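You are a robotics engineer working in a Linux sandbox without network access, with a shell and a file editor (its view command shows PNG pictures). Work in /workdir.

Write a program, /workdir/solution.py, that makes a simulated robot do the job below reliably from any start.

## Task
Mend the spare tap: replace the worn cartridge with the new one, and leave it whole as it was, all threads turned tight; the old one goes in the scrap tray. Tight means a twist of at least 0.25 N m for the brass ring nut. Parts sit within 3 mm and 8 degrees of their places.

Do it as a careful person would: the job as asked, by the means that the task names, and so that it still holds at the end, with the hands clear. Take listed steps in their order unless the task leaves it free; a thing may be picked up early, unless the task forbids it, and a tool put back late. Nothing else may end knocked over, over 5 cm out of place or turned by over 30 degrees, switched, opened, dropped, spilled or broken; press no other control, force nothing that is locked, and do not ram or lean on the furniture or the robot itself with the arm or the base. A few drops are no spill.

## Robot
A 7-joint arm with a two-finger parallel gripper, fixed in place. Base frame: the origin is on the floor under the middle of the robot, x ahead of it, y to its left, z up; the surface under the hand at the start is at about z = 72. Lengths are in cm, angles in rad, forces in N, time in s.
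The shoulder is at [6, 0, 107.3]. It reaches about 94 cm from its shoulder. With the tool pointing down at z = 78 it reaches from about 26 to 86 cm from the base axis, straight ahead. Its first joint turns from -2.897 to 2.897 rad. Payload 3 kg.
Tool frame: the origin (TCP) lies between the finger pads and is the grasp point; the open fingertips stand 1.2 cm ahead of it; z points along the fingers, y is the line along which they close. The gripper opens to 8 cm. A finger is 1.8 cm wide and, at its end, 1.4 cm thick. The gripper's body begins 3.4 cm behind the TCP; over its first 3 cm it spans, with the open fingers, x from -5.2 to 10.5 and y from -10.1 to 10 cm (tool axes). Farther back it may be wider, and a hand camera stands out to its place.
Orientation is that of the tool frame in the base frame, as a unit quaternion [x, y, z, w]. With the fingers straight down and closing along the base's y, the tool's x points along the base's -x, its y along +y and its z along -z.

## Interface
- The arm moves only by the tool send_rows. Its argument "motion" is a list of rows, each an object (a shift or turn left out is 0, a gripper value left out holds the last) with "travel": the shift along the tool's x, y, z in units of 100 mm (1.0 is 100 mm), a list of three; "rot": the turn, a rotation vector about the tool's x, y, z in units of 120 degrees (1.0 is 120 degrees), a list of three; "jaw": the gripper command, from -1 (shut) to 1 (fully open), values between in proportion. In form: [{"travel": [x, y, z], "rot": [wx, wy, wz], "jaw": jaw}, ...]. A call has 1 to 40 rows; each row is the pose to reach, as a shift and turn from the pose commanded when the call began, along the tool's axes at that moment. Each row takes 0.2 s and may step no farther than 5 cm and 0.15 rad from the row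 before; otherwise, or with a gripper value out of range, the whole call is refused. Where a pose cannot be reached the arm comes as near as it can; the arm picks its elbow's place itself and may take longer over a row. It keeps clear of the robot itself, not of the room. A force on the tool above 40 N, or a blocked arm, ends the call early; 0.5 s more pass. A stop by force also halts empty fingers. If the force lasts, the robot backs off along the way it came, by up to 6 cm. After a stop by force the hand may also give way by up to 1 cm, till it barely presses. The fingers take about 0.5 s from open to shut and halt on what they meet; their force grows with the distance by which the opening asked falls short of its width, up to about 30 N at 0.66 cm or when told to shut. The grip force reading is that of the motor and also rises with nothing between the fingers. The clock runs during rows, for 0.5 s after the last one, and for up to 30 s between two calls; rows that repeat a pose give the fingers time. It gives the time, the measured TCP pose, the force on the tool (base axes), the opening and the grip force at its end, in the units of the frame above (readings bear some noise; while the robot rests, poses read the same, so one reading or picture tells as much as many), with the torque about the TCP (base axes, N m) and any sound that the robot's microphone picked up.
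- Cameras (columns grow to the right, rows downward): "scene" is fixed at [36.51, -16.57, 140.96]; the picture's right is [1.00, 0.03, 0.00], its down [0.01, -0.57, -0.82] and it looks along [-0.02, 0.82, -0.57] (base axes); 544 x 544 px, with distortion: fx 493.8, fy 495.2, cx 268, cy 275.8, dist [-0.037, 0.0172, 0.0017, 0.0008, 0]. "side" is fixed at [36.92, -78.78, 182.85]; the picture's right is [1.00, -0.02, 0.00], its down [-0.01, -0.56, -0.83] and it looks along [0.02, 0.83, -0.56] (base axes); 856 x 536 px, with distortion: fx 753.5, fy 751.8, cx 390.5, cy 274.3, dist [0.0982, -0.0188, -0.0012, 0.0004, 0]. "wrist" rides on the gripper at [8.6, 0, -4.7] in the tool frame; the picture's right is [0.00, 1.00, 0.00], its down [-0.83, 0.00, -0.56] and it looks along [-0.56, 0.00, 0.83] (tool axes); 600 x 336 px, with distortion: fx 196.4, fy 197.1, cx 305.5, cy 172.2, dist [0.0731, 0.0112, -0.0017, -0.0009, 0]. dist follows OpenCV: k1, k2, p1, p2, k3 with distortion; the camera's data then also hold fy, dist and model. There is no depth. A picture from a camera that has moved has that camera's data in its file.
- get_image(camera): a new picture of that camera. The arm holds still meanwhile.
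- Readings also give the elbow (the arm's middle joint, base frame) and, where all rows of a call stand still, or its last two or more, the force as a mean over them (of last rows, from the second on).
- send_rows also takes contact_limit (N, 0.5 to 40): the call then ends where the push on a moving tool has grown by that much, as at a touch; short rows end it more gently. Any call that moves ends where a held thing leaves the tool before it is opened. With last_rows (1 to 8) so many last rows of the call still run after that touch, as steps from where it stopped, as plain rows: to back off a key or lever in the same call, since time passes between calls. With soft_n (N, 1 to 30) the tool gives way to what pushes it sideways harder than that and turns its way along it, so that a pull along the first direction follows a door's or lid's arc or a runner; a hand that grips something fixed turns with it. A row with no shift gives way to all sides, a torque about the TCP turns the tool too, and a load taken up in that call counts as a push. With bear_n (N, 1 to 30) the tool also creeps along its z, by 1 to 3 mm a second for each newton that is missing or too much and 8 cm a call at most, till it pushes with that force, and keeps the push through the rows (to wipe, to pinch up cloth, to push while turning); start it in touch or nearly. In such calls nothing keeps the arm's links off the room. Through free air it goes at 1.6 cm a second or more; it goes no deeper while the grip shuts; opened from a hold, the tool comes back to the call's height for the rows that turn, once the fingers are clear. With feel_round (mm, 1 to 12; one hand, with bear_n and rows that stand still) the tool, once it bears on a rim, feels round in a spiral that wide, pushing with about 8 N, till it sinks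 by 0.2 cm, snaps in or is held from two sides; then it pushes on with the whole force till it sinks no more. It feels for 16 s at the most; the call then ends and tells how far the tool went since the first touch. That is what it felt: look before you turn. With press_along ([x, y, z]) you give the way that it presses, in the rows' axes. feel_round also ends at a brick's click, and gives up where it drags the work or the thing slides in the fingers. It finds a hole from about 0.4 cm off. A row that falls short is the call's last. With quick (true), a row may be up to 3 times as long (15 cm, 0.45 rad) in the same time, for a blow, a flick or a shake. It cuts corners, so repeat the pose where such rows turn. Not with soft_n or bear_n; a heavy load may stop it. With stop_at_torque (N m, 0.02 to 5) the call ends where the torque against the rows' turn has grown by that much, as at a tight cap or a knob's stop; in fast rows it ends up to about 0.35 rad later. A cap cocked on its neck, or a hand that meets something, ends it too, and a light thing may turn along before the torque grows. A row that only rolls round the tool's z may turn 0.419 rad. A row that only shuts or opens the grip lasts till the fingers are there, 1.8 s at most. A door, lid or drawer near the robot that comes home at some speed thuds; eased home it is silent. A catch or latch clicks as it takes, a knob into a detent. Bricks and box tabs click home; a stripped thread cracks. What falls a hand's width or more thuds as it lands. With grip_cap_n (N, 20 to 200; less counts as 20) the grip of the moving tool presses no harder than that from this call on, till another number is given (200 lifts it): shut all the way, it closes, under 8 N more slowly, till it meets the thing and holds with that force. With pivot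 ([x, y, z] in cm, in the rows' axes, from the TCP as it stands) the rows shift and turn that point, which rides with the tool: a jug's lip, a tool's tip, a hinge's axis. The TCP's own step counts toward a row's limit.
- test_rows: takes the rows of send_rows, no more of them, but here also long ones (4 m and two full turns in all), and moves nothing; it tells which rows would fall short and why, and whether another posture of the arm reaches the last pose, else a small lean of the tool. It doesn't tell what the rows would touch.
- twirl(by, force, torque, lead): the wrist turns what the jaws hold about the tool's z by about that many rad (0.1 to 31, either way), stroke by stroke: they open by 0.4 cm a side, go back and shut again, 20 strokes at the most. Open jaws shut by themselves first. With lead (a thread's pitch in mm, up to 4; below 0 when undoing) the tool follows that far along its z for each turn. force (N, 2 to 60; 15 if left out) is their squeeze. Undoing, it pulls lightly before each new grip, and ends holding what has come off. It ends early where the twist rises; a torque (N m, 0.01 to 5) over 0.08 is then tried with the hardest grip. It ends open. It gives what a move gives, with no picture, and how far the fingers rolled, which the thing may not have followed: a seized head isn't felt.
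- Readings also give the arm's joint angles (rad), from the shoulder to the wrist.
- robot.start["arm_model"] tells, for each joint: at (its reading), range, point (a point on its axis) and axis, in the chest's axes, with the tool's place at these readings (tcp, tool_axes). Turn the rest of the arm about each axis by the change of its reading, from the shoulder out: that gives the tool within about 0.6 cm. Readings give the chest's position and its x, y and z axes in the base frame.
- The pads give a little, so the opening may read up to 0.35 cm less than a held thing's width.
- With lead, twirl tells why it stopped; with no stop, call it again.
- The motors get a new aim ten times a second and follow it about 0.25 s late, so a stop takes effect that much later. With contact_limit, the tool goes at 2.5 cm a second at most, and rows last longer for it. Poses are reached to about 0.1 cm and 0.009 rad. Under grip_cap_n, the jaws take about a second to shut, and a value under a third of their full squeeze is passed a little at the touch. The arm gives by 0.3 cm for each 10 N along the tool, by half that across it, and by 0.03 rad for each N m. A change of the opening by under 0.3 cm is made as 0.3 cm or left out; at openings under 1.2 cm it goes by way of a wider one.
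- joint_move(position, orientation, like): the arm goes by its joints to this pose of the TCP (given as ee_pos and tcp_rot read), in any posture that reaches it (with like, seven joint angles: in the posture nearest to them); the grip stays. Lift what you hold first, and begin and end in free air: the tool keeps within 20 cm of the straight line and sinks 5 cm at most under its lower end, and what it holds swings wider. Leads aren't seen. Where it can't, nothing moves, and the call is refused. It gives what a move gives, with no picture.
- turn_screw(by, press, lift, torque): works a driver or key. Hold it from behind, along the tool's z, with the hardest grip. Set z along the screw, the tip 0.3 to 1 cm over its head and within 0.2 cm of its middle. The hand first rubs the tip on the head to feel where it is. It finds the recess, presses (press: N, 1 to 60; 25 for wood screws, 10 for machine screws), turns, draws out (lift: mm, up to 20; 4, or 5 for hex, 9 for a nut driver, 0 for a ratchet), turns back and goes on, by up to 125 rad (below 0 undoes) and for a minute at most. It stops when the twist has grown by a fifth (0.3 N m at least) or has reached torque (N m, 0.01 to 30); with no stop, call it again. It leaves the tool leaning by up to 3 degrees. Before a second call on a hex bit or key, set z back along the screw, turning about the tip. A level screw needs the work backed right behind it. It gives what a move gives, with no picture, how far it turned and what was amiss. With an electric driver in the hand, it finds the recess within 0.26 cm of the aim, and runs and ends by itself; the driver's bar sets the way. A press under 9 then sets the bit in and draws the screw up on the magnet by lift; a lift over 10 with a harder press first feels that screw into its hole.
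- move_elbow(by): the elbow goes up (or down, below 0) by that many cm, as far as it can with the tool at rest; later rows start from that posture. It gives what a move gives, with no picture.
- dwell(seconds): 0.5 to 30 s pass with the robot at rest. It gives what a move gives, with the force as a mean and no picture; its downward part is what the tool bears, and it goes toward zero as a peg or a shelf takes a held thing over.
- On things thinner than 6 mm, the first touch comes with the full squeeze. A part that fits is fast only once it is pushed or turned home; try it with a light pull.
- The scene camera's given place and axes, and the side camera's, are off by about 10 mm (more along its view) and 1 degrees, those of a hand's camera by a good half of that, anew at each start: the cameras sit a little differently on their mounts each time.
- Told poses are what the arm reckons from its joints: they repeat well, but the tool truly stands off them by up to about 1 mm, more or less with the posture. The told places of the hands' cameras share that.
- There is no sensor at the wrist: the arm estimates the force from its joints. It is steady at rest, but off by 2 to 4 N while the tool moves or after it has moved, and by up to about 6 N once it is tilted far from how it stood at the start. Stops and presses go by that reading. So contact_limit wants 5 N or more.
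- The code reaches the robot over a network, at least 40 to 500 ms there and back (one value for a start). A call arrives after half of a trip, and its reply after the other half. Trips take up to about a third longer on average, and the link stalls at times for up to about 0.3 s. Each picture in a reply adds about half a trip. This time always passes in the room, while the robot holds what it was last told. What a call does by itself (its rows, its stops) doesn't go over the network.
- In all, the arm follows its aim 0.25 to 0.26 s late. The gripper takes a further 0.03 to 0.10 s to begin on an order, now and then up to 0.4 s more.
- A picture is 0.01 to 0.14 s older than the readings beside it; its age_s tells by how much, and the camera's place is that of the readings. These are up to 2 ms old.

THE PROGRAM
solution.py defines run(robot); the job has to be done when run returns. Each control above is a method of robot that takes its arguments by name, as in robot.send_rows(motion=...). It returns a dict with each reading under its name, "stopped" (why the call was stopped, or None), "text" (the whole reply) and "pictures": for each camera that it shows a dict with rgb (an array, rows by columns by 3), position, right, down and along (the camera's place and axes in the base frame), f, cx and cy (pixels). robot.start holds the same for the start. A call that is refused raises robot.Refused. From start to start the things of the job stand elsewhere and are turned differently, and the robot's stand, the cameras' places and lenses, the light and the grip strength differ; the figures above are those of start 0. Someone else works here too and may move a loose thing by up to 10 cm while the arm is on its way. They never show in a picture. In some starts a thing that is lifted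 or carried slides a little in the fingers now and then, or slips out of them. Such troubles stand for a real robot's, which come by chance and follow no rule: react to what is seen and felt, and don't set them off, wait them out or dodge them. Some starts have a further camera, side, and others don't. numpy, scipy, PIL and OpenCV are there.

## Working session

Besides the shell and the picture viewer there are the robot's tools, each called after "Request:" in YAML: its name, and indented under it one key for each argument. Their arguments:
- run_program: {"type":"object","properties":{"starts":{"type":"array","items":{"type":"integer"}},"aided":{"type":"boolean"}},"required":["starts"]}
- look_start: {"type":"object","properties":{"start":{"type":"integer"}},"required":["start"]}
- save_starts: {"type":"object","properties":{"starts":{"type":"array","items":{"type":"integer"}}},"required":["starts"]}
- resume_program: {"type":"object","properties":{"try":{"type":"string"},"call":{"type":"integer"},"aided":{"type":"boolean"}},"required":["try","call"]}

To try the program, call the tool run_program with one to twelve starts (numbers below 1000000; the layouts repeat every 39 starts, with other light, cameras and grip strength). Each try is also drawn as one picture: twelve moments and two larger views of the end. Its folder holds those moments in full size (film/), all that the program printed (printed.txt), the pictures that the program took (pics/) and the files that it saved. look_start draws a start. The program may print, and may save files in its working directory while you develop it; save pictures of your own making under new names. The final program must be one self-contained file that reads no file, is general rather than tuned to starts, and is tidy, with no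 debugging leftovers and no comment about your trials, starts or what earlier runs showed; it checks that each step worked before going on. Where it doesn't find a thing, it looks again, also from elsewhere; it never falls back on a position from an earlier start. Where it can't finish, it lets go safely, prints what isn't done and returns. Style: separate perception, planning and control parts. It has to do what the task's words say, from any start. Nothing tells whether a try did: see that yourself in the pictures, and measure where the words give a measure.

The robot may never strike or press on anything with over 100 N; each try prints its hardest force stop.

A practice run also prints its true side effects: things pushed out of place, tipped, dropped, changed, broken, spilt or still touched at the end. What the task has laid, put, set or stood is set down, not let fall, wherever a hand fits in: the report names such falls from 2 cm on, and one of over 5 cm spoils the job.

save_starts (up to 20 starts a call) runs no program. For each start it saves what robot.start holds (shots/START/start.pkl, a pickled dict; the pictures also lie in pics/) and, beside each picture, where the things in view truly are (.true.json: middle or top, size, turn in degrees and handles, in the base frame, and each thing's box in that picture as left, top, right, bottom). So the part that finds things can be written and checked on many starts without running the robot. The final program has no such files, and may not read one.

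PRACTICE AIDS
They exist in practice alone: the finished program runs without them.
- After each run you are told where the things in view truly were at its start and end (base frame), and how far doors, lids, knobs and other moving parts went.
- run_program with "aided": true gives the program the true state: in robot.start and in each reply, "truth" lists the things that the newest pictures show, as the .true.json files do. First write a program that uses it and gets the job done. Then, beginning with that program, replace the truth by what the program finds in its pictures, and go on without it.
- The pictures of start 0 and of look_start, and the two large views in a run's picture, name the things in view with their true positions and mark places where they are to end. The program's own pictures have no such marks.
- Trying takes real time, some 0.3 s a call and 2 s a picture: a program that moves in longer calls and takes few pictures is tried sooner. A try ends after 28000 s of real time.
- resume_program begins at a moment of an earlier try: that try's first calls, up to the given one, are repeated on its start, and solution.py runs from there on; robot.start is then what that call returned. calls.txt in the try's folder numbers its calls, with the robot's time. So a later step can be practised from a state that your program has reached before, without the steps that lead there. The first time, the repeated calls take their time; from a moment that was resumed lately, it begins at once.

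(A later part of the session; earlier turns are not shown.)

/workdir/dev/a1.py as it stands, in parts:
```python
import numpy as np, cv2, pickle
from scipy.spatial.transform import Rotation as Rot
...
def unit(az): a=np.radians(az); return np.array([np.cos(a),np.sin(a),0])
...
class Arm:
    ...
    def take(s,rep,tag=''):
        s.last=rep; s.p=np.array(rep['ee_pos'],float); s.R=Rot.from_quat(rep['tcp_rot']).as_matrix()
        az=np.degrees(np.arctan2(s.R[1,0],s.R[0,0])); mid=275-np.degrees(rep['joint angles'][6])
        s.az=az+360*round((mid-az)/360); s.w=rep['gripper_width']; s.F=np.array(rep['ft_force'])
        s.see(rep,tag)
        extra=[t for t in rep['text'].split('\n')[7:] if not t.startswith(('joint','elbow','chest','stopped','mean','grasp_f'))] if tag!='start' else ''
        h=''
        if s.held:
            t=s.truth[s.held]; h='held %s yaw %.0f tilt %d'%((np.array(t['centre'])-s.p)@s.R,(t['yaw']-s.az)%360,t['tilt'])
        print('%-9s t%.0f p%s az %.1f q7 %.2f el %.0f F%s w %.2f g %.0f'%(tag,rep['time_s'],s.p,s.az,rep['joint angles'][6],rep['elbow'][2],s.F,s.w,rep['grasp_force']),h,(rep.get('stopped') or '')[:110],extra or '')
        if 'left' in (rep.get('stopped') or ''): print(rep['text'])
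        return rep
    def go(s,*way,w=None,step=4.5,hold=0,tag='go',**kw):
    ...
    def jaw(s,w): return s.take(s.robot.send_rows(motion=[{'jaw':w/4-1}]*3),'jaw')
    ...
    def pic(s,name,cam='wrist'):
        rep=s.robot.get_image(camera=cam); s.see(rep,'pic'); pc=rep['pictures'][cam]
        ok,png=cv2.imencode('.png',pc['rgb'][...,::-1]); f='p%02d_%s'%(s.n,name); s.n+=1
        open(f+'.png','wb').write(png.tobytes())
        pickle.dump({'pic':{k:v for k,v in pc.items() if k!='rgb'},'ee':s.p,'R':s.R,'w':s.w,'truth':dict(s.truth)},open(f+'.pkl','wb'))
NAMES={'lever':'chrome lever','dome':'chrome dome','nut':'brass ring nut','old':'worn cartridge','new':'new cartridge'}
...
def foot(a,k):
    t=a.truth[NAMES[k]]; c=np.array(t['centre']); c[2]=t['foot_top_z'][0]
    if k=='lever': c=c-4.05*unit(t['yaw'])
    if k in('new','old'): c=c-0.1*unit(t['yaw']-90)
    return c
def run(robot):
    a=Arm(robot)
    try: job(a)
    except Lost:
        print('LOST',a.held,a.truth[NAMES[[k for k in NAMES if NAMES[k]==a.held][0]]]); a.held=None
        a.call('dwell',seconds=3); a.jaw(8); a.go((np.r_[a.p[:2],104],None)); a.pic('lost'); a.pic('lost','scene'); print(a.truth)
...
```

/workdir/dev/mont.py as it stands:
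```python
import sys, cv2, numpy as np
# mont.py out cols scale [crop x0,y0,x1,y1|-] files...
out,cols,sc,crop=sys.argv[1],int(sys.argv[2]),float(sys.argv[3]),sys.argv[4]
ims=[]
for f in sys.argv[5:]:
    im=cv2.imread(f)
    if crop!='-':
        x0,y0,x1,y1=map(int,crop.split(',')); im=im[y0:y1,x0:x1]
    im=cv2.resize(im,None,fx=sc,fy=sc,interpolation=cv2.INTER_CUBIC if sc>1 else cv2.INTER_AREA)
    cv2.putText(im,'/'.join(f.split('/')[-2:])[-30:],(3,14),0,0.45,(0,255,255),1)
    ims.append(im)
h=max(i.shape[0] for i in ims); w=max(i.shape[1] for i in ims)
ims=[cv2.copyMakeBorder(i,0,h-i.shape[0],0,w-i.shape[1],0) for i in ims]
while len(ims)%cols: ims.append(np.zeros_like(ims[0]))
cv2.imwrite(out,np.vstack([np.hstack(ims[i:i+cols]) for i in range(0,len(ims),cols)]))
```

```bash
cd /workdir; python3 - <<'EOF'
s=open('dev/a1.py').read()
i=s.index('def run(robot)')
head=s[:i].replace("import numpy as np, cv2, pickle","import numpy as np, cv2, pickle, builtins\n_log=open('log.txt','w')\ndef print(*a): builtins.print(*a,file=_log,flush=True)")
head=head.replace("F%s w %.2f g %.0f'%(tag,rep['time_s'],s.p,s.az,rep['joint angles'][6],rep['elbow'][2],s.F,","F%s Tz %.2f w %.2f g %.0f'%(tag,rep['time_s'],s.p,s.az,rep['joint angles'][6],rep['elbow'][2],s.F,rep['wrist_torque'][2],")
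head=head.replace("[:110]","[:50]")
open('dev/alib.py','w').write(head)
EOF
cat > dev/mk.sh <<'EOF'
#!/bin/bash
cat /workdir/dev/alib.py /workdir/dev/$1 > /workdir/solution.py
EOF
cat > dev/e11.py <<'EOF'
def run(robot):
    a=Arm(robot); print(robot.start['arm_model'])
    def test(k):
        a.held=NAMES[k]
        for i in range(10):
            a.go((a.p-0.2*Z,None),step=0.1,hold=2,tag='push'); print(a.truth[NAMES[k]]['foot_top_z'],a.truth[NAMES[k]]['centre'])
            if a.F[2]>30: break
        n=i+1
        for i in range(n+6):
            a.go((a.p+0.2*Z,None),step=0.1,hold=2,tag='pull'); print(a.truth[NAMES[k]]['foot_top_z'],a.truth[NAMES[k]]['centre'])
    test('dome')
EOF
dev/mk.sh e11.py
```

```text
(no output)
```

Request:
resume_program:
  try: "runs/015_start1"
  call: 147
  aided: true

```text
start 1: the program ran to its end; ended at 384 s after 26 calls; force stops 0; side effects: tap dome is still touched; picture: runs/016_start1/film.png
truly, at the start (base frame, cm): new cartridge middle [41.3, 69.7, 76.5], turned 123.0 degrees; chrome dome middle [51.3, 64.0, 85.5], turned -45.0 degrees; chrome lever middle [54.1, 61.1, 89.0], turned -45.0 degrees; scrap tray top [62.2, 44.5, 73.4], turned -45.0 degrees
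truly, at the end (base frame, cm): new cartridge middle [51.1, 64.0, 85.7], turned -45.0 degrees; brass ring nut middle [51.1, 64.1, 85.2], turned 67.0 degrees; chrome dome middle [51.2, 64.1, 87.1], turned -44.0 degrees; chrome lever middle [40.8, 44.9, 74.2], turned -45.0 degrees; worn cartridge middle [62.1, 44.3, 76.9], turned -45.0 degrees; scrap tray top [62.2, 44.6, 73.4], turned -45.0 degrees; spare tap middle [54.8, 60.4, 79.3], turned -45.0 degrees; green work board middle [52.7, 62.6, 72.5], turned -45.0 degrees; scrap tray middle [62.2, 44.6, 74.1], turned -45.0 degrees; tap leaflet middle [67.0, 87.7, 85.3], turned -47.0 degrees
```

```bash
cd /workdir; cut -c1-900 runs/016*/log.txt
```

```text
start     t342 p[51.18 63.98 86.06] az 225.3 q7 0.23 el 116 F[-0.1  0.1  3.1] Tz 0.01 w 5.43 g 38   
{'at': [0.99362, -0.23353, 0.00052, 2.18445, 0.0, 1.19066, 0.99344], 'range': [[-2.86234, 2.86234], [-1.72788, 1.72788], [-2.86234, 2.86234], [0.10472, 3.03687], [-2.86234, 2.86234], [-0.57596, 3.12414], [-3.64774, 2.07694]], 'point': [[6.0, 0.0, 0.0], [6.0, 0.0, 0.0], [2.01, -6.13, 30.74], [6.39, 0.6, 32.65], [27.49, 33.06, 26.06], [27.49, 33.06, 26.06], [32.29, 40.44, 15.36]], 'axis': [[0.0, 0.0, 1.0], [-0.838, 0.5456, 0.0], [-0.1262, -0.1939, 0.9729], [-0.8384, 0.5451, -0.0001], [0.5062, 0.7785, -0.3711], [-0.8384, 0.5451, -0.0001], [0.0001, -0.0001, -1.0]], 'slides': [False, False, False, False, False, False, False], 'tcp': [32.29, 40.44, 5.36], 'tool_axes': [[-1.0, -0.0007, -0.0001], [-0.0007, 1.0, -0.0001], [0.0001, -0.0001, -1.0]]}
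push      t344 p[51.19 63.99 86.04] az 225.3 q7 0.23 el 116 F[ 0.  -0.1  6. ] Tz 0.01 w 5.43 g 38 held [-0.08 -0.07  0.44] yaw 91 tilt 0  
[84.3, 86.9] [51.3, 64.0, 85.6]
push      t346 p[51.2  64.03 86.03] az 225.3 q7 0.23 el 116 F[-1.1 -1.1  9. ] Tz 0.01 w 5.43 g 38 held [-0.12 -0.02  0.43] yaw 91 tilt 0  
[84.3, 86.9] [51.3, 64.1, 85.6]
push      t347 p[51.19 64.05 86.02] az 225.3 q7 0.23 el 116 F[-2.7 -0.8 11.6] Tz 0.01 w 5.43 g 38 held [-0.11 -0.04  0.42] yaw 91 tilt 0  
[84.3, 86.9] [51.3, 64.1, 85.6]
push      t349 p[51.2  64.06 86.01] az 225.3 q7 0.23 el 116 F[-2.3 -1.6 14.4] Tz 0.03 w 5.43 g 38 held [-0.1  -0.04  0.41] yaw 91 tilt 0  
[84.3, 86.9] [51.3, 64.1, 85.6]
push      t350 p[51.2  64.08 86.  ] az 225.3 q7 0.23 el 116 F[-3.2 -2.7 17.6] Tz 0.01 w 5.43 g 38 held [-0.08 -0.06  0.4 ] yaw 91 tilt 0  
[84.3, 86.9] [51.3, 64.1, 85.6]
push      t352 p[51.2  64.08 86.  ] az 225.3 q7 0.23 el 116 F[-3.9 -3.9 20.4] Tz 0.04 w 5.43 g 38 held [-0.08 -0.06  0.4 ] yaw 91 tilt 0  
[84.3, 86.9] [51.3, 64.1, 85.6]
push      t354 p[51.19 64.05 85.89] az 225.3 q7 0.23 el 116 F[-7.6 -7.3 22.4] Tz 0.00 w 5.43 g 38 held [-0.04  0.03  0.39] yaw 91 tilt 0  ['heard: snap']
[84.2, 86.8] [51.2, 64.1, 85.5]
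push      t355 p[51.21 64.07 85.87] az 225.2 q7 0.23 el 116 F[-8.1 -7.7 24.9] Tz -0.02 w 5.43 g 38 held [-0.01  0.03  0.37] yaw 91 tilt 0  
[84.2, 86.8] [51.2, 64.1, 85.5]
push      t357 p[51.21 64.08 85.86] az 225.2 q7 0.23 el 116 F[-6.5 -6.8 27.5] Tz -0.01 w 5.43 g 38 held [-0.01  0.02  0.36] yaw 91 tilt 0  
[84.2, 86.8] [51.2, 64.1, 85.5]
push      t358 p[51.22 64.08 85.86] az 225.2 q7 0.23 el 116 F[-7.6 -8.3 30.7] Tz 0.00 w 5.43 g 38 held [-0.07 -0.04  0.36] yaw 91 tilt 0  
[84.2, 86.8] [51.3, 64.1, 85.5]
pull      t360 p[51.23 64.09 85.85] az 225.2 q7 0.23 el 116 F[-7.5 -8.7 28.9] Tz 0.02 w 5.43 g 38 held [-0.06 -0.04  0.35] yaw 91 tilt 0  
[84.2, 86.8] [51.3, 64.1, 85.5]
pull      t362 p[51.23 64.1  85.85] az 225.2 q7 0.23 el 116 F[-5.8 -6.7 25.6] Tz 0.01 w 5.43 g 38 held [-0.05 -0.05  0.35] yaw 91 tilt 0  
[84.2, 86.8] [51.3, 64.1, 85.5]
pull      t363 p[51.23 64.1  85.85] az 225.2 q7 0.23 el 116 F[-4.  -3.2 20.8] Tz 0.01 w 5.43 g 38 held [-0.05 -0.05  0.35] yaw 91 tilt 0  
[84.2, 86.8] [51.3, 64.1, 85.5]
pull      t365 p[51.23 64.09 85.86] az 225.2 q7 0.23 el 116 F[-3.8 -2.5 18.3] Tz 0.01 w 5.43 g 38 held [-0.06 -0.04  0.36] yaw 91 tilt 0  
[84.2, 86.8] [51.3, 64.1, 85.5]
pull      t366 p[51.23 64.09 85.86] az 225.2 q7 0.23 el 116 F[-2.2 -0.7 15.2] Tz 0.03 w 5.43 g 38 held [-0.06 -0.04  0.36] yaw 91 tilt 0  
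[84.2, 86.8] [51.3, 64.1, 85.5]
pull      t368 p[51.23 64.09 85.86] az 225.2 q7 0.23 el 116 F[-0.7 -1.5 12.6] Tz -0.03 w 5.43 g 38 held [-0.06 -0.04  0.36] yaw 91 tilt 0  
[84.2, 86.8] [51.3, 64.1, 85.5]
pull      t370 p[51.23 64.09 85.86] az 225.2 q7 0.23 el 116 F[0.2 2.6 7.9] Tz 0.01 w 5.43 g 38 held [-0.06 -0.04  0.36] yaw 91 tilt 0  
[84.2, 86.8] [51.3, 64.1, 85.5]
pull      t371 p[51.23 64.09 85.86] az 225.2 q7 0.23 el 116 F[1.3 3.5 4.1] Tz 0.00 w 5.43 g 38 held [-0.06 -0.04  0.36] yaw 91 tilt 0  
[84.2, 86.8] [51.3, 64.1, 85.5]
pull      t373 p[51.22 64.09 85.87] az 225.2 q7 0.23 el 116 F[3.4 5.3 1.7] Tz 0.03 w 5.43 g 38 held [-0.06 -0.05  0.37] yaw 91 tilt 0  
[84.2, 86.8] [51.3, 64.1, 85.5]
pull      t374 p[51.22 64.08 85.87] az 225.0 q7 0.23 el 116 F[ 3.8  6.1 -1.9] Tz -0.01 w 5.43 g 38 held [-0.07 -0.04  0.37] yaw 91 tilt 0  
[84.2, 86.8] [51.3, 64.1, 85.5]
pull      t376 p[51.22 64.08 85.87] az 225.2 q7 0.23 el 116 F[ 2.1  5.6 -4.2] Tz -0.05 w 5.43 g 38 held [-0.07 -0.04  0.37] yaw 91 tilt 0  
[84.2, 86.8] [51.3, 64.1, 85.5]
pull      t377 p[51.2  64.06 85.88] az 225.2 q7 0.23 el 116 F[ 2.4  6.  -7.2] Tz -0.04 w 5.43 g 39 held [-0.03  0.03  0.38] yaw 91 tilt 0  
[84.2, 86.8] [51.2, 64.1, 85.5]
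pull      t379 p[51.06 64.02 85.85] az 225.3 q7 0.23 el 116 F[ 1.2  5.3 -9.7] Tz 0.04 w 5.43 g 38 held [-0.02 -0.04  0.35] yaw 91 tilt 0  
[84.2, 86.8] [51.1, 64.0, 85.5]
pull      t381 p[51.1  64.08 87.21] az 225.0 q7 0.23 el 117 F[-4.5 -2.2 -1.7] Tz -0.12 w 5.43 g 38 held [-0.08 -0.06  0.41] yaw 91 tilt 1  ['heard: pop']
[85.5, 88.2] [51.2, 64.1, 86.8]
pull      t382 p[51.1  64.08 87.25] az 225.0 q7 0.24 el 117 F[-4.1 -2.2 -2.8] Tz -0.16 w 5.43 g 38 held [-0.08 -0.06  0.35] yaw 91 tilt 1  
[85.5, 88.2] [51.2, 64.1, 86.9]
pull      t384 p[51.13 64.08 87.46] az 225.1 q7 0.23 el 117 F[-4.1 -2.1 -2.8] Tz -0.13 w 5.43 g 38 held [-0.06 -0.04  0.36] yaw 91 tilt 1  
[85.8, 88.4] [51.2, 64.1, 87.1]
```

```bash
cd /workdir; cat > dev/e12.py <<'EOF'
def run(robot):
    a=Arm(robot); U,V=unit(-45),unit(45)
    def axis():
        t=a.truth['spare tap']; c=np.array(t['centre'])-5.25*unit(t['yaw']); c[2]=0; return c
    a.pic('x')
    def trial(k,u,v,az,z0,z1):
        t=axis()+u*U+v*V-(foot(a,k)-a.p)*[1,1,0]
        a.go((np.r_[a.p[:2],z0+1.5],None),(t+(z0+1.5)*Z,az),step=2); a.go((t+z0*Z,az),step=0.5)
        d=foot(a,k)-axis()
        print('TRIAL',k,u,v,az,'true off %.2f %.2f'%(d@U,d@V))
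        a.go((t+z1*Z,az),step=0.4,contact_limit=6,tag='RES')
    k='dome'; a.held=NAMES[k]
    for u,v in [(0.15,0),(-0.25,0),(0,0.25),(0,-0.35),(0.45,0),(0,0)]: trial(k,u,v,225,91.3,85.7)
    a.take(robot.send_rows(motion=[{}]*10,bear_n=30,soft_n=3),'BEAR'); print(a.truth[NAMES[k]])
    a.jaw(8); a.held=None; a.go((np.r_[a.p[:2],96],None))
    k='lever'; f=foot(a,k); a.go((np.r_[f[:2],96],135),(f+4.5*Z,135)); a.go((f+1.75*Z,135),step=1,hold=1); a.held=NAMES[k]; a.jaw(0)
    a.go((np.r_[a.p[:2],96],None),(axis()+96*Z,None))
    for u,v,b in [(0.15,0,0),(-0.15,0,0),(0,0.15,0),(0,-0.15,0),(0.3,0,0),(0,0.3,0),(0,0,4),(0,0,-4),(0,0,8),(0,0,-8),(0,0,0)]: trial(k,u,v,135+b,91.5,88.3)
    for i in range(10):
        a.go((a.p-0.2*Z,None),step=0.1,hold=2,tag='PUSH'); print(a.truth[NAMES[k]]['foot_top_z'],a.truth[NAMES[k]]['centre'])
        if a.F[2]>30: break
    a.jaw(8); a.held=None; a.go((np.r_[a.p[:2],96],None))
EOF
dev/mk.sh e12.py
```

```text
(no output)
```

Request:
resume_program:
  try: "runs/015_start1"
  call: 143
  aided: true

```text
start 1: the program ran to its end; ended at 458 s after 71 calls; force stops 0; side effects: none; picture: runs/017_start1/film.png
truly, at the start (base frame, cm): new cartridge middle [41.3, 69.7, 76.5], turned 123.0 degrees; chrome dome middle [51.3, 64.0, 85.5], turned -45.0 degrees; chrome lever middle [54.1, 61.1, 89.0], turned -45.0 degrees; scrap tray top [62.2, 44.5, 73.4], turned -45.0 degrees
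truly, at the end (base frame, cm): new cartridge middle [51.2, 64.0, 85.7], turned -46.0 degrees; chrome dome middle [51.2, 64.1, 85.5], turned -45.0 degrees; chrome lever middle [54.1, 61.2, 89.1], turned -45.0 degrees; worn cartridge middle [62.0, 44.3, 76.9], turned -45.0 degrees; scrap tray top [62.2, 44.6, 73.4], turned -45.0 degrees; spare tap middle [54.9, 60.3, 79.3], turned -46.0 degrees; green work board middle [52.7, 62.6, 72.5], turned -45.0 degrees; scrap tray middle [62.2, 44.6, 74.1], turned -45.0 degrees; tap leaflet middle [67.0, 87.7, 85.3], turned -47.0 degrees
```

```bash
cd /workdir; grep -E "^(TRIAL|RES|BEAR|PUSH|\{)|MOVED" runs/017*/log.txt | cut -c1-200 | sed 's/q7.*F\[/F[/; s/stopped in row.*on the tool/STOP/'
```

```text
TRIAL dome 0.15 0 225 true off 0.16 0.05
RES       t342 p[51.33 64.   87.91] az 225.0 F[-1.7  0.2  2. ] Tz -0.08 w 5.43 g 38 held [-0.05 -0.05  0.41] yaw 90 tilt 0 STOP changed b 
TRIAL dome -0.25 0 225 true off -0.27 0.05
RES       t348 p[50.97 64.28 87.91] az 224.7 F[-0.6 -0.1  2.6] Tz 0.04 w 5.43 g 38 held [-0.04 -0.01  0.41] yaw 90 tilt 0 STOP changed b 
TRIAL dome 0 0.25 225 true off 0.02 0.33
RES       t354 p[51.45 64.26 87.77] az 225.1 F[-0.9 -1.   1.3] Tz -0.07 w 5.43 g 38 held [-0.06 -0.01  0.37] yaw 91 tilt 5 STOP changed b 
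TRIAL dome 0 -0.35 225 true off -0.05 -0.30
RES       t359 p[50.95 63.81 88.13] az 224.7 F[ 0.7 -0.2  3.3] Tz 0.12 w 5.43 g 39 held [-0.03 -0.04  0.43] yaw 90 tilt 5 STOP changed b 
TRIAL dome 0.45 0 225 true off 0.44 0.05
RES       t364 p[51.56 63.82 88.04] az 225.2 F[0.9 0.2 2.4] Tz -0.04 w 5.43 g 38 held [-0.01 -0.04  0.34] yaw 90 tilt 5 STOP changed b 
TRIAL dome 0 0 225 true off -0.12 0.05
RES       t371 p[51.21 64.07 86.18] az 225.0 F[ 0.3 -0.9  1.5] Tz 0.11 w 5.43 g 38 held [-0.08 -0.04  0.38] yaw 90 tilt 5 STOP changed b 
BEAR      t373 p[51.19 64.02 85.86] az 224.9 F[-0.1 -0.4 28.6] Tz 0.06 w 5.43 g 38 held [ 0.01 -0.02  0.36] yaw 90 tilt 0  ['heard: snap']
{'name': 'chrome dome', 'centre': [51.2, 64.0, 85.5], 'size': [5.5, 5.5, 2.6], 'yaw': -45.0, 'tilt': 0, 'foot_top_z': [84.2, 86.8]}
TRIAL lever 0.15 0 135 true off 0.14 0.05
RES       t391 p[51.29 64.01 89.85] az 135.2 F[ 1.2  1.5 -1.2] Tz -0.05 w 4.37 g 38 held [-4.04  0.05 -0.45] yaw 181 tilt 0 STOP changed by 
TRIAL lever -0.15 0 135 true off -0.14 -0.02
RES       t395 p[51.26 64.19 89.93] az 135.0 F[ 0.  -0.6 -0.6] Tz -0.03 w 4.37 g 38 held [-4.13  0.04 -0.44] yaw 180 tilt 0 STOP changed by 
TRIAL lever 0 0.15 135 true off -0.00 0.26
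RES       t399 p[51.28 64.17 89.89] az 135.0 F[0.1 0.1 2.7] Tz 0.04 w 4.37 g 38 held [-4.09  0.04 -0.52] yaw 180 tilt 0 STOP changed by 
TRIAL lever 0 -0.15 135 true off -0.00 -0.02
RES       t404 p[51.16 64.04 89.96] az 135.0 F[ 1.1  1.2 -1.2] Tz 0.05 w 4.37 g 38 held [-4.09  0.07 -0.43] yaw 180 tilt 0 STOP changed by 
TRIAL lever 0.3 0 135 true off 0.28 -0.02
RES       t408 p[51.3  63.99 89.81] az 135.0 F[-1.8  2.3 -0.4] Tz 0.02 w 4.37 g 38 held [-4.09  0.01 -0.51] yaw 180 tilt 1 STOP changed by 
TRIAL lever 0 0.3 135 true off -0.07 0.33
RES       t413 p[51.37 64.35 90.09] az 135.0 F[-2.  -0.2  2.6] Tz 0.14 w 4.37 g 37 held [-4.09  0.06 -0.42] yaw 180 tilt 0 STOP changed by 
TRIAL lever 0 0 139 true off -0.06 -0.09
RES       t418 p[51.28 64.07 88.64] az 139.1 F[0.5 0.7 2. ] Tz 0.03 w 4.37 g 38 held [-4.11  0.02 -0.45] yaw 180 tilt 0 STOP changed by 
TRIAL lever 0 0 131 true off 0.01 -0.02
RES       t424 p[51.26 64.08 88.64] az 130.8 F[1.3 0.2 2. ] Tz 0.04 w 4.37 g 38 held [-4.05 -0.02 -0.48] yaw 180 tilt 0 STOP changed by 
TRIAL lever 0 0 143 true off -0.02 -0.02
RES       t428 p[51.27 64.13 89.92] az 143.3 F[-1.9 -0.2  2.4] Tz 0.10 w 4.37 g 38 held [-4.12  0.04 -0.49] yaw 181 tilt 0 STOP changed by 
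TRIAL lever 0 0 127 true off -0.03 -0.09
RES       t434 p[51.28 64.08 88.64] az 127.0 F[ 0.5 -1.1  2.2] Tz 0.18 w 4.37 g 38 held [-4.14  0.04 -0.46] yaw 180 tilt 0 STOP changed by 
TRIAL lever 0 0 135 true off -0.07 -0.09
RES       t439 p[51.24 64.19 89.92] az 135.1 F[ 0.7 -1.   1.4] Tz -0.01 w 4.37 g 38 held [-4.14  0.04 -0.47] yaw 180 tilt 0 STOP changed by 
PUSH      t440 p[51.24 64.12 89.9 ] az 135.0 F[ 2.  -2.4  3. ] Tz -0.05 w 4.37 g 38 held [-4.08 -0.04 -0.52] yaw 180 tilt 0  
PUSH      t442 p[51.24 64.1  89.45] az 134.9 F[ 2.1 -1.2 -0.3] Tz 0.10 w 4.37 g 38 held [-4.14  0.05 -0.45] yaw 180 tilt 0  
PUSH      t443 p[51.26 64.1  89.24] az 135.0 F[ 1.4 -1.4  0. ] Tz 0.11 w 4.37 g 38 held [-4.13  0.03 -0.46] yaw 180 tilt 0  
PUSH      t445 p[51.26 64.09 89.12] az 134.8 F[ 2.2 -1.9  0.5] Tz 0.10 w 4.37 g 38 held [-4.05 -0.02 -0.49] yaw 180 tilt 0  
PUSH      t446 p[51.22 64.09 88.86] az 134.8 F[ 2.9 -1.4  0. ] Tz 0.08 w 4.37 g 38 held [-4.08  0.   -0.51] yaw 180 tilt 0  
PUSH      t448 p[51.21 64.08 88.7 ] az 134.7 F[ 2.4 -1.5  0.1] Tz 0.08 w 4.37 g 38 held [-4.08  0.02 -0.52] yaw 180 tilt 0  
PUSH      t450 p[51.24 64.09 88.63] az 134.7 F[ 2.4 -1.4  1.8] Tz 0.14 w 4.37 g 38 held [-4.07 -0.   -0.48] yaw 180 tilt 0  
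PUSH      t451 p[51.24 64.1  88.62] az 134.7 F[ 2.2 -1.8  4.7] Tz 0.08 w 4.37 g 38 held [-4.07 -0.01 -0.49] yaw 180 tilt 0  
PUSH      t453 p[51.24 64.11 88.62] az 134.7 F[ 1.6 -2.7  7.6] Tz 0.12 w 4.37 g 37 held [-4.08 -0.02 -0.49] yaw 180 tilt 0  
PUSH      t454 p[51.24 64.11 88.61] az 134.7 F[ 0.6 -4.  10.9] Tz 0.11 w 4.37 g 38 held [-4.08 -0.01 -0.5 ] yaw 180 tilt 0  
```

```bash
cd /workdir; grep -n "" runs/015_start1/calls.txt | sed -n '104,128p' | cut -c1-60 | tr '\n' ';'; cat > dev/e13.py <<'EOF'
def run(robot):
    a=Arm(robot); U,V=unit(-45),unit(45)
    def axis():
        t=a.truth['spare tap']; c=np.array(t['centre'])-5.25*unit(t['yaw']); c[2]=0; return c
    a.pic('x')
    def trial(k,u,v,az,z0,z1):
        t=axis()+u*U+v*V-(foot(a,k)-a.p)*[1,1,0]
        a.go((np.r_[a.p[:2],z0+1.5],None),(t+(z0+1.5)*Z,az),step=2); a.go((t+z0*Z,az),step=0.5)
        d=foot(a,k)-axis()
        print('TRIAL',k,u,v,az,'true off %.2f %.2f'%(d@U,d@V))
        a.go((t+z1*Z,az),step=0.4,contact_limit=6,tag='RES')
        if a.p[2]>z1+1.1:
            a.take(robot.send_rows(motion=[{}]*3,bear_n=8,feel_round=4),'FEEL'); print('TAP',a.truth['spare tap']['centre'],a.truth['spare tap']['yaw'])
    k='nut'; a.held=NAMES[k]
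    for u,v in [(0.15,0),(-0.25,0),(0,0.25),(0,-0.3),(0.1,0.1)]: trial(k,u,v,420,91.3,85.8)
    def stroke(a0,a1,lead,step=15,tag='STROKE',**kw):
        n=int(np.ceil(abs(a1-a0)/step)); rows=[{'travel':[0,0,lead*(a0-a1)/360*i/n/10],'rot':[0,0,(a0-a1)*i/n/120]} for i in range(1,n+1)]
        return a.take(robot.send_rows(motion=rows,**kw),tag)
    for i in range(6):
        r=stroke(a.az,135,0.2,stop_at_torque=0.15)
        print('NUT',a.truth[NAMES[k]]['foot_top_z'],a.truth[NAMES[k]]['yaw'],a.truth['spare tap']['yaw'])
        if r['stopped']: break
        a.jaw(6); stroke(a.az,420,0,22,'back'); a.take(robot.send_rows(motion=[{'jaw':-1}]*3,grip_cap_n=20),'jaw')
    a.take(robot.send_rows(motion=[{'jaw':-1}]*3,grip_cap_n=200),'jaw')
    for i in range(8):
        stroke(a.az,a.az-3,0); print('NUT',a.truth[NAMES[k]]['foot_top_z'],a.truth[NAMES[k]]['yaw'],a.truth['spare tap']['yaw'])
    a.jaw(8); a.held=None; a.go((np.r_[a.p[:2],96],None))
    k='dome'; f=foot(a,k); a.go((np.r_[f[:2],96],225),(f+4.5*Z,225)); a.go((f+1.7*Z,225),step=1,hold=1); a.held=NAMES[k]; a.jaw(0)
    a.go((np.r_[a.p[:2],96],None),(axis()+96*Z,None))
    for u,v in [(0.15,0),(-0.25,0),(0,0.25),(0,-0.3),(0.1,0.1)]: trial(k,u,v,225,91.3,85.7)
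    a.take(robot.send_rows(motion=[{}]*10,bear_n=30,soft_n=3),'BEAR'); print(a.truth[NAMES[k]])
    a.jaw(8); a.held=None; a.go((np.r_[a.p[:2],96],None))
    k='lever'; f=foot(a,k); a.go((np.r_[f[:2],96],135),(f+4.5*Z,135)); a.go((f+1.75*Z,135),step=1,hold=1); a.held=NAMES[k]; a.jaw(0)
    a.go((np.r_[a.p[:2],96],None),(axis()+96*Z,None))
    for u,v,b in [(0.15,0,0),(-0.25,0,0),(0,0.25,0),(0,-0.3,0),(0.15,0.15,4),(0.15,-0.15,-4),(0.1,0.1,0)]: trial(k,u,v,135+b,91.5,88.3)
    for i in range(12):
        a.go((a.p-0.2*Z,None),step=0.1,hold=2,tag='PUSH'); print(a.truth[NAMES[k]]['foot_top_z'],a.truth[NAMES[k]]['centre'])
        if a.F[2]>30: break
    a.jaw(8); a.held=None; a.go((np.r_[a.p[:2],96],None))
EOF
dev/mk.sh e13.py
```

```text
104:104 208.3 s send_rows;105:105 208.4 s get_image;106:106 209.8 s send_rows;107:107 209.9 s get_image;108:108 211.3 s send_rows;109:109 211.4 s get_image;110:110 213.3 s send_rows;111:111 213.3 s get_image;112:112 215.4 s send_rows;113:113 215.4 s get_image;114:114 216.8 s send_rows;115:115 218.2 s send_rows;116:116 218.3 s get_image;117:117 222.1 s send_rows;118:118 222.1 s get_image;119:119 223.6 s send_rows;120:120 224.3 s send_rows;121:121 278.5 s twirl;122:122 279.3 s send_rows;123:123 319.7 s twirl;124:124 321.1 s send_rows;125:125 322.1 s send_rows;126:126 322.2 s get_image;127:127 323.1 s send_rows;128:128 324.0 s move_elbow;
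```

Request:
resume_program:
  try: "runs/015_start1"
  call: 114
  aided: true

```text
start 1: the program crashed; ended at 273 s after 14 calls; force stops 0; side effects: none; picture: runs/018_start1/film.png
truly, at the start (base frame, cm): new cartridge middle [41.3, 69.7, 76.5], turned 123.0 degrees; chrome dome middle [51.3, 64.0, 85.5], turned -45.0 degrees; chrome lever middle [54.1, 61.1, 89.0], turned -45.0 degrees; scrap tray top [62.2, 44.5, 73.4], turned -45.0 degrees
truly, at the end (base frame, cm): new cartridge middle [48.1, 66.2, 85.6], turned -47.0 degrees; brass ring nut middle [48.1, 66.2, 85.8], turned -39.0 degrees; chrome dome middle [30.2, 56.9, 73.3], turned -45.0 degrees; chrome lever middle [40.8, 44.9, 74.2], turned -45.0 degrees; worn cartridge middle [62.1, 44.3, 76.8], turned -45.0 degrees; scrap tray top [62.2, 44.6, 73.4], turned -45.0 degrees; spare tap middle [51.7, 62.3, 79.3], turned -47.0 degrees; green work board middle [52.7, 62.6, 72.5], turned -45.0 degrees; scrap tray middle [62.2, 44.6, 74.1], turned -45.0 degrees; tap leaflet middle [67.0, 87.7, 85.3], turned -47.0 degrees
Traceback (most recent call last):
  File "solution.py", line 81, in run
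    for u,v in [(0.15,0),(-0.25,0),(0,0.25),(0,-0.3),(0.1,0.1)]: trial(k,u,v,420,91.3,85.8)
                                                                 ~~~~~^^^^^^^^^^^^^^^^^^^^^
  File "solution.py", line 74, in trial
    a.go((np.r_[a.p[:2],z0+1.5],None),(t+(z0+1.5)*Z,az),step=2); a.go((t+z0*Z,az),step=0.5)
    ~~~~^^^^^^^^^^^^^^^^^^^^^^^^^^^^^^^^^^^^^^^^^^^^^^^^^^^^^^^
  File "solution.py", line 50, in go
    if s.held and s.w<0.3: raise Lost()
                           ^^^^^^^^^^^^
<run_path>.Lost
```

```bash
cd /workdir; grep -E "^(TRIAL|RES|BEAR|PUSH|FEEL|TAP|NUT|STROKE|\{)|MOVED" runs/018*/log.txt | sed 's/q7.*F\[/F[/; s/stopped in row.*on the tool changed by\?/STOP/; s/the tool went since the first touch/went/; s/w [0-9.]* g [0-9]* //; s/stopped in row [0-9]*//' | cut -c1-200 
```

```text
TRIAL nut 0.15 0 420 true off 0.02 0.00
RES       t227 p[51.33 64.07 87.17] az 420.4 F[-0.7  1.1  0.5] Tz 0.06 held [0.06 0.05 0.67] yaw 270 tilt 2 STOP 
FEEL      t245 p[51.25 64.02 86.5 ] az 419.6 F[-8.4 -9.1  9.7] Tz 0.01 held [0.   0.05 0.7 ] yaw 269 tilt 0  ['went: [0.0, 0.02, -0.01]']
TAP [55.0, 60.3, 79.3] -45.0
   !! MOVED new cartridge [-0.3  0.3  0. ] yaw -46.0 -46.0 tilt 0 during go tcp [51.14 64.27 92.42]
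   !! MOVED spare tap [-0.4  0.4  0. ] yaw -45.0 -45.0 tilt 0 during go tcp [51.14 64.27 92.42]
TRIAL nut -0.25 0 420 true off 0.23 0.07
RES       t251 p[51.11 64.29 87.37] az 420.0 F[-0.1 -1.3  2.9] Tz 0.08 held [ 0.   -0.01  0.77] yaw 269 tilt 1 STOP 
FEEL      t256 p[50.85 64.43 86.6 ] az 420.3 F[ 0.7 -0.1  1.6] Tz 0.03 held [0.08 0.   0.8 ] yaw 270 tilt 0 : it sank and bears again, or is h ['went: [-0.27, 0.17, -0.76]']
TAP [54.6, 60.7, 79.3] -45.0
   !! MOVED new cartridge [-0.5  0.3  0. ] yaw -45.0 -44.0 tilt 0 during go tcp [51.07 64.56 92.79]
   !! MOVED spare tap [-0.4  0.3  0. ] yaw -45.0 -44.0 tilt 0 during go tcp [51.07 64.56 92.79]
TRIAL nut 0 0.25 420 true off 0.51 0.30
RES       t262 p[51.03 64.5  87.49] az 420.4 F[0.  0.4 2.8] Tz -0.04 held [-0.01 -0.03  0.79] yaw 270 tilt 1 STOP 
FEEL      t271 p[50.37 64.63 86.62] az 418.6 F[0.5 0.7 0.8] Tz 0.02 held [-0.01  0.04  0.82] yaw 269 tilt 0 : it sank and bears again, or is h ['went: [-0.63, 0.11, -0.84]']
TAP [54.2, 61.0, 79.3] -44.0
   !! MOVED new cartridge [-2.2  1.7 -0.1] yaw -41.0 -47.0 tilt 0 during go tcp [50.2  64.52 92.99]
   !! MOVED spare tap [-2.5  1.3  0. ] yaw -44.0 -47.0 tilt 0 during go tcp [50.2  64.52 92.99]
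```

```bash
cd /workdir; sed -i 's/for u,v in \[(0.15,0),(-0.25,0),(0,0.25),(0,-0.3),(0.1,0.1)\]: trial(k,u,v,420/for u,v in [(0.2,0.15)]: trial(k,u,v,420/' dev/e13.py; dev/mk.sh e13.py
```

```text
(no output)
```

Request:
resume_program:
  try: "runs/015_start1"
  call: 114
  aided: true

```text
start 1: the program ran to its end; ended at 448 s after 92 calls; force stops 0; side effects: none; picture: runs/019_start1/film.png
truly, at the start (base frame, cm): new cartridge middle [41.3, 69.7, 76.5], turned 123.0 degrees; chrome dome middle [51.3, 64.0, 85.5], turned -45.0 degrees; chrome lever middle [54.1, 61.1, 89.0], turned -45.0 degrees; scrap tray top [62.2, 44.5, 73.4], turned -45.0 degrees
truly, at the end (base frame, cm): new cartridge middle [51.1, 63.9, 85.7], turned -44.0 degrees; brass ring nut middle [51.2, 64.0, 85.5], turned 65.0 degrees; chrome dome middle [51.2, 64.0, 85.6], turned -45.0 degrees; chrome lever middle [54.2, 61.2, 89.1], turned -43.0 degrees; worn cartridge middle [62.1, 44.4, 76.9], turned -45.0 degrees; scrap tray top [62.2, 44.6, 73.4], turned -45.0 degrees; spare tap middle [54.9, 60.3, 79.3], turned -44.0 degrees; green work board middle [52.7, 62.6, 72.5], turned -45.0 degrees; scrap tray middle [62.2, 44.6, 74.1], turned -45.0 degrees; tap leaflet middle [67.0, 87.7, 85.3], turned -47.0 degrees
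```

```bash
cd /workdir; grep -E "^(TRIAL|RES|BEAR|PUSH|FEEL|TAP|NUT|STROKE|\{)|MOVED" runs/019*/log.txt | sed 's/q7.*F\[/F[/; s/stopped in row.*on the tool changed by\?/STOP/; s/the tool went since the first touch/went/; s/w [0-9.]* g [0-9]* //; s/stopped in row [0-9]*//' | cut -c1-200 
```

```text
TRIAL nut 0.2 0.15 420 true off 0.09 0.21
RES       t227 p[51.58 64.08 87.35] az 420.2 F[-0.5  0.4  1.3] Tz 0.06 held [0.02 0.01 0.65] yaw 270 tilt 0 STOP 
FEEL      t232 p[51.25 64.   86.53] az 420.3 F[-1.2  2.   1.5] Tz 0.10 held [0.02 0.05 0.73] yaw 270 tilt 0 : it sank and bears again, or is h ['went: [-0.31, -0.06, -0.81]']
TAP [55.0, 60.3, 79.3] -45.0
STROKE    t238 p[51.23 64.02 86.34] az 135.1 F[-0.8 -0.5  1.4] Tz 0.14 held [-0.07  0.04  0.64] yaw 270 tilt 0  
NUT [84.7, 86.6] 45.0 -45.0
STROKE    t250 p[51.21 64.02 86.2 ] az 135.0 F[-0.8 -0.7  1.4] Tz 0.01 held [-0.08  0.05  0.7 ] yaw 345 tilt 0  
NUT [84.6, 86.5] 120.0 -45.0
STROKE    t258 p[51.23 64.02 86.19] az 382.7 F[-0.2  1.5  0. ] Tz 0.09 held [0.06 0.05 0.69] yaw 60 tilt 0 : the torque grew by the amount as 
NUT [84.5, 86.5] 83.0 -45.0
STROKE    t260 p[51.23 64.02 86.19] az 379.5 F[0.  1.  0.3] Tz 0.11 held [0.06 0.04 0.69] yaw 61 tilt 0  
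NUT [84.5, 86.5] 80.0 -45.0
STROKE    t261 p[51.23 64.02 86.19] az 376.8 F[ 0.3  0.5 -0.5] Tz 0.03 held [0.06 0.04 0.69] yaw 60 tilt 0  
NUT [84.5, 86.5] 77.0 -45.0
STROKE    t261 p[51.23 64.02 86.18] az 373.6 F[ 0.   0.  -0.1] Tz -0.07 held [0.06 0.04 0.68] yaw 60 tilt 0  
NUT [84.5, 86.5] 74.0 -45.0
STROKE    t262 p[51.23 64.02 86.18] az 370.7 F[-0.3  0.   0.1] Tz -0.06 held [0.06 0.03 0.68] yaw 60 tilt 0  
NUT [84.5, 86.5] 71.0 -45.0
STROKE    t263 p[51.23 64.03 86.18] az 367.6 F[-0.2  0.  -1.4] Tz 0.03 held [0.07 0.04 0.68] yaw 60 tilt 0  
NUT [84.5, 86.4] 68.0 -45.0
STROKE    t264 p[51.23 64.03 86.18] az 364.7 F[ 0.1 -0.1 -0.5] Tz 0.13 held [0.07 0.04 0.68] yaw 60 tilt 0  
NUT [84.5, 86.4] 65.0 -45.0
STROKE    t265 p[51.23 64.03 86.18] az 361.7 F[-0.6  0.3 -0.5] Tz 0.15 held [0.07 0.03 0.68] yaw 60 tilt 0  
NUT [84.5, 86.4] 62.0 -45.0
STROKE    t265 p[51.23 64.03 86.18] az 358.5 F[-0.6  1.2 -1. ] Tz 0.07 held [0.07 0.03 0.68] yaw 59 tilt 0  
NUT [84.5, 86.4] 58.0 -45.0
TRIAL dome 0.15 0 225 true off 0.09 -0.07
RES       t284 p[51.21 63.93 85.95] az 225.0 F[-2.6  3.2  5.5] Tz 0.12 held [-0.04 -0.09  0.35] yaw 90 tilt 0  
TRIAL dome -0.25 0 225 true off -0.41 -0.00
RES       t290 p[51.02 64.24 88.06] az 225.0 F[-0.6  0.   2.3] Tz 0.10 held [-0.1  -0.01  0.26] yaw 90 tilt 0 STOP 
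FEEL      t297 p[51.26 63.98 85.94] az 225.0 F[-0.6  1.2  2.8] Tz 0.08 held [-0.04 -0.01  0.34] yaw 90 tilt 0 : it sank and bears again, or is h ['went: [0.23, -0.28, -2.11]']
TAP [55.0, 60.3, 79.3] -45.0
TRIAL dome 0 0.25 225 true off 0.09 0.21
RES       t303 p[51.45 64.11 88.06] az 225.0 F[-0.3  0.4  3.1] Tz 0.12 held [-0.03 -0.04  0.26] yaw 90 tilt 1 STOP 
FEEL      t309 p[51.2  64.06 85.95] az 225.0 F[-0.5  1.   3.2] Tz 0.02 held [ 0.04 -0.04  0.35] yaw 90 tilt 0 : it sank and bears again, or is h ['went: [-0.25, -0.08, -2.1]']
TAP [55.0, 60.3, 79.3] -45.0
TRIAL dome 0 -0.3 225 true off 0.02 -0.28
RES       t314 p[51.08 63.84 88.08] az 225.0 F[0.4 0.2 2.5] Tz 0.01 held [ 0.01 -0.04  0.28] yaw 90 tilt 0 STOP 
FEEL      t318 p[51.18 63.95 85.94] az 224.9 F[1.4 2.1 2.8] Tz 0.05 held [-0.05  0.02  0.34] yaw 90 tilt 0 : it sank and bears again, or is h ['went: [0.11, 0.1, -2.12]']
TAP [55.0, 60.3, 79.3] -45.0
TRIAL dome 0.1 0.1 225 true off 0.16 0.14
RES       t323 p[51.42 63.98 88.04] az 224.9 F[0.1 0.2 1.9] Tz 0.19 held [-0.07 -0.04  0.34] yaw 90 tilt 1 STOP 
FEEL      t329 p[51.24 64.02 85.94] az 224.9 F[0.4 0.4 2. ] Tz 0.04 held [-0.03 -0.06  0.34] yaw 90 tilt 0 : it sank and bears again, or is h ['went: [-0.21, 0.0, -2.09]']
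TAP [55.0, 60.3, 79.3] -45.0
BEAR      t331 p[51.27 64.07 85.9 ] az 224.8 F[-0.5 -1.3 29.4] Tz 0.02 held [ 0.04 -0.07  0.3 ] yaw 90 tilt 0  
{'name': 'chrome dome', 'centre': [51.3, 64.0, 85.6], 'size': [5.5, 5.5, 2.6], 'yaw': -45.0, 'tilt': 0, 'foot_top_z': [84.3, 86.9]}
TRIAL lever 0.15 0 135 true off 0.14 0.00
RES       t348 p[51.42 64.03 90.01] az 135.1 F[-0.9 -0.3  3.3] Tz 0.02 held [-4.04  0.03 -0.38] yaw 181 tilt 0 STOP 
FEEL      t352 p[51.31 64.01 88.75] az 135.1 F[-0.7  0.8  2. ] Tz 0.07 held [-4.03  0.05 -0.33] yaw 181 tilt 0 : it sank and bears again, or is h ['went: [-0.13, -0.05, -1.26]']
TAP [55.0, 60.3, 79.3] -45.0
TRIAL lever -0.25 0 135 true off -0.28 0.00
RES       t356 p[51.12 64.24 90.28] az 135.1 F[0.9 0.3 3.8] Tz 0.09 held [-4.04  0.02 -0.32] yaw 181 tilt 1 STOP 
FEEL      t360 p[51.27 64.04 88.75] az 135.0 F[ 0.4 -0.8  1.2] Tz 0.05 held [-4.08  0.07 -0.35] yaw 181 tilt 0 : it sank and bears again, or is h ['went: [0.15, -0.2, -1.51]']
TAP [55.0, 60.3, 79.3] -45.0
TRIAL lever 0 0.25 135 true off -0.07 0.21
RES       t365 p[51.39 64.18 90.05] az 135.0 F[-1.  -0.1  2.7] Tz 0.06 held [-4.09  0.02 -0.35] yaw 181 tilt 0 STOP 
FEEL      t368 p[51.26 64.03 88.73] az 135.0 F[-1.1 -0.7  2.7] Tz 0.03 held [-4.08  0.08 -0.37] yaw 181 tilt 0 : it sank and bears again, or is h ['went: [-0.11, -0.13, -1.28]']
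TAP [55.0, 60.3, 79.3] -45.0
TRIAL lever 0 -0.3 135 true off -0.00 -0.28
RES       t373 p[51.14 63.82 89.98] az 135.0 F[-0.9  0.6  0.1] Tz -0.01 held [-4.02  0.03 -0.4 ] yaw 181 tilt 1 STOP 
FEEL      t381 p[51.27 63.96 88.72] az 134.9 F[0.  2.9 0.4] Tz -0.02 held [-4.09  0.06 -0.37] yaw 180 tilt 0 : it sank and bears again, or is h ['went: [0.07, 0.0, 0.01]']
TAP [55.0, 60.3, 79.3] -45.0
TRIAL lever 0.15 0.15 139 true off 0.15 0.00
RES       t387 p[51.3  64.04 88.74] az 138.9 F[-2.1 -1.5  1.4] Tz 0.06 held [-4.07  0.05 -0.35] yaw 181 tilt 0 STOP 
TRIAL lever 0.15 -0.15 131 true off 0.14 -0.14
RES       t391 p[51.29 63.86 89.96] az 131.0 F[1.2 1.3 0.4] Tz 0.03 held [-4.09  0.04 -0.35] yaw 181 tilt 0 STOP 
FEEL      t409 p[51.13 63.96 88.72] az 132.1 F[4.2 3.7 7.7] Tz 0.09 held [-4.05  0.07 -0.36] yaw 181 tilt 0  ['went: [-0.11, 0.01, -0.01]']
TAP [54.9, 60.3, 79.3] -45.0
TRIAL lever 0.1 0.1 135 true off 0.14 0.14
RES       t414 p[51.29 64.07 89.92] az 135.0 F[-1.   0.5 -1.4] Tz -0.07 held [-4.08  0.03 -0.4 ] yaw 181 tilt 1 STOP 
FEEL      t432 p[51.18 63.91 88.71] az 136.7 F[0.  0.8 8. ] Tz 0.04 held [-4.05  0.1  -0.41] yaw 180 tilt 0  ['went: [-0.05, -0.09, -0.01]']
TAP [54.9, 60.3, 79.3] -44.0
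PUSH      t433 p[51.18 63.91 88.71] az 136.7 F[-1.6  0.4 10.7] Tz 0.03 held [-4.05  0.1  -0.41] yaw 180 tilt 0  
PUSH      t435 p[51.19 63.91 88.7 ] az 136.7 F[-2.2 -0.6 13.6] Tz 0.02 held [-4.05  0.09 -0.41] yaw 180 tilt 0  
PUSH      t436 p[51.2  63.92 88.69] az 136.7 F[-2.8 -1.3 16.6] Tz 0.04 held [-4.05  0.08 -0.42] yaw 180 tilt 0  
PUSH      t438 p[51.2  63.93 88.69] az 136.7 F[-2.2 -1.7 19.3] Tz 0.05 held [-4.06  0.07 -0.38] yaw 180 tilt 0  
PUSH      t440 p[51.21 63.95 88.68] az 136.7 F[-2.6 -1.5 22.3] Tz 0.08 held [-4.06  0.05 -0.4 ] yaw 180 tilt 0  
PUSH      t441 p[51.21 63.96 88.68] az 136.7 F[-3.9 -3.6 24. ] Tz 0.06 held [-4.07  0.04 -0.44] yaw 180 tilt 0  
PUSH      t443 p[51.22 63.97 88.68] az 136.7 F[-4.2 -5.1 27. ] Tz 0.06 held [-4.07  0.03 -0.44] yaw 180 tilt 0  
PUSH      t444 p[51.22 63.98 88.67] az 136.7 F[-6.2 -7.6 30.3] Tz 0.03 held [-4.08  0.02 -0.42] yaw 180 tilt 0  
```

```bash
cd /workdir; ls runs/015_start1/*.png | xargs -n1 basename | tr '\n' ' '; python3 dev/mont.py v/m.png 5 1.3 180,130,430,336 $(for k in lever_gripped lever_lifted lever_carried lever_up lever_above dome_gripped dome_lifted dome_carried dome_up dome_above nut_gripped nut_lifted nut_carried nut_up nut_above old_gripped old_lifted new_picked new_up new_above; do ls runs/015_start1/p*_$k.png; done)
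```

```text
film.png p00_survey.png p01_survey.png p02_survey.png p03_survey.png p04_survey.png p05_lever_on_tap.png p06_lever_gripped.png p07_lever_lifted.png p08_lever_carried.png p09_lever_parked.png p10_dome_on_tap.png p11_dome_gripped.png p12_dome_lifted.png p13_dome_carried.png p14_dome_parked.png p15_nut_on_tap.png p16_nut_gripped.png p17_nut_lifted.png p18_nut_carried.png p19_nut_parked.png p20_old_on_tap.png p21_old_gripped.png p22_old_lifted.png p23_old_carried.png p24_old_parked.png p25_new_far.png p26_new_near.png p27_new_close.png p28_new_around.png p29_new_picked.png p30_new_up.png p31_new_over.png p32_new_above.png p33_new_fitted.png p34_nut_far.png p35_nut_near.png p36_nut_close.png p37_nut_around.png p38_nut_picked.png p39_nut_up.png p40_nut_over.png p41_nut_above.png p42_nut_set.png p43_nut_fitted.png p44_dome_far.png p45_dome_near.png p46_dome_close.png p47_dome_around.png p48_dome_picked.png p49_dome_up.png p50_dome_over.png p51_dome_above.png p52_dome_set.png p53_dome_fitted.png p54_lever_far.png p55_lever_near.png p56_lever_close.png p57_lever_around.png p58_lever_picked.png p59_lever_up.png p60_lever_over.png p61_lever_above.png p62_lever_set.png p63_lever_fitted.png p64_end.png 
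```

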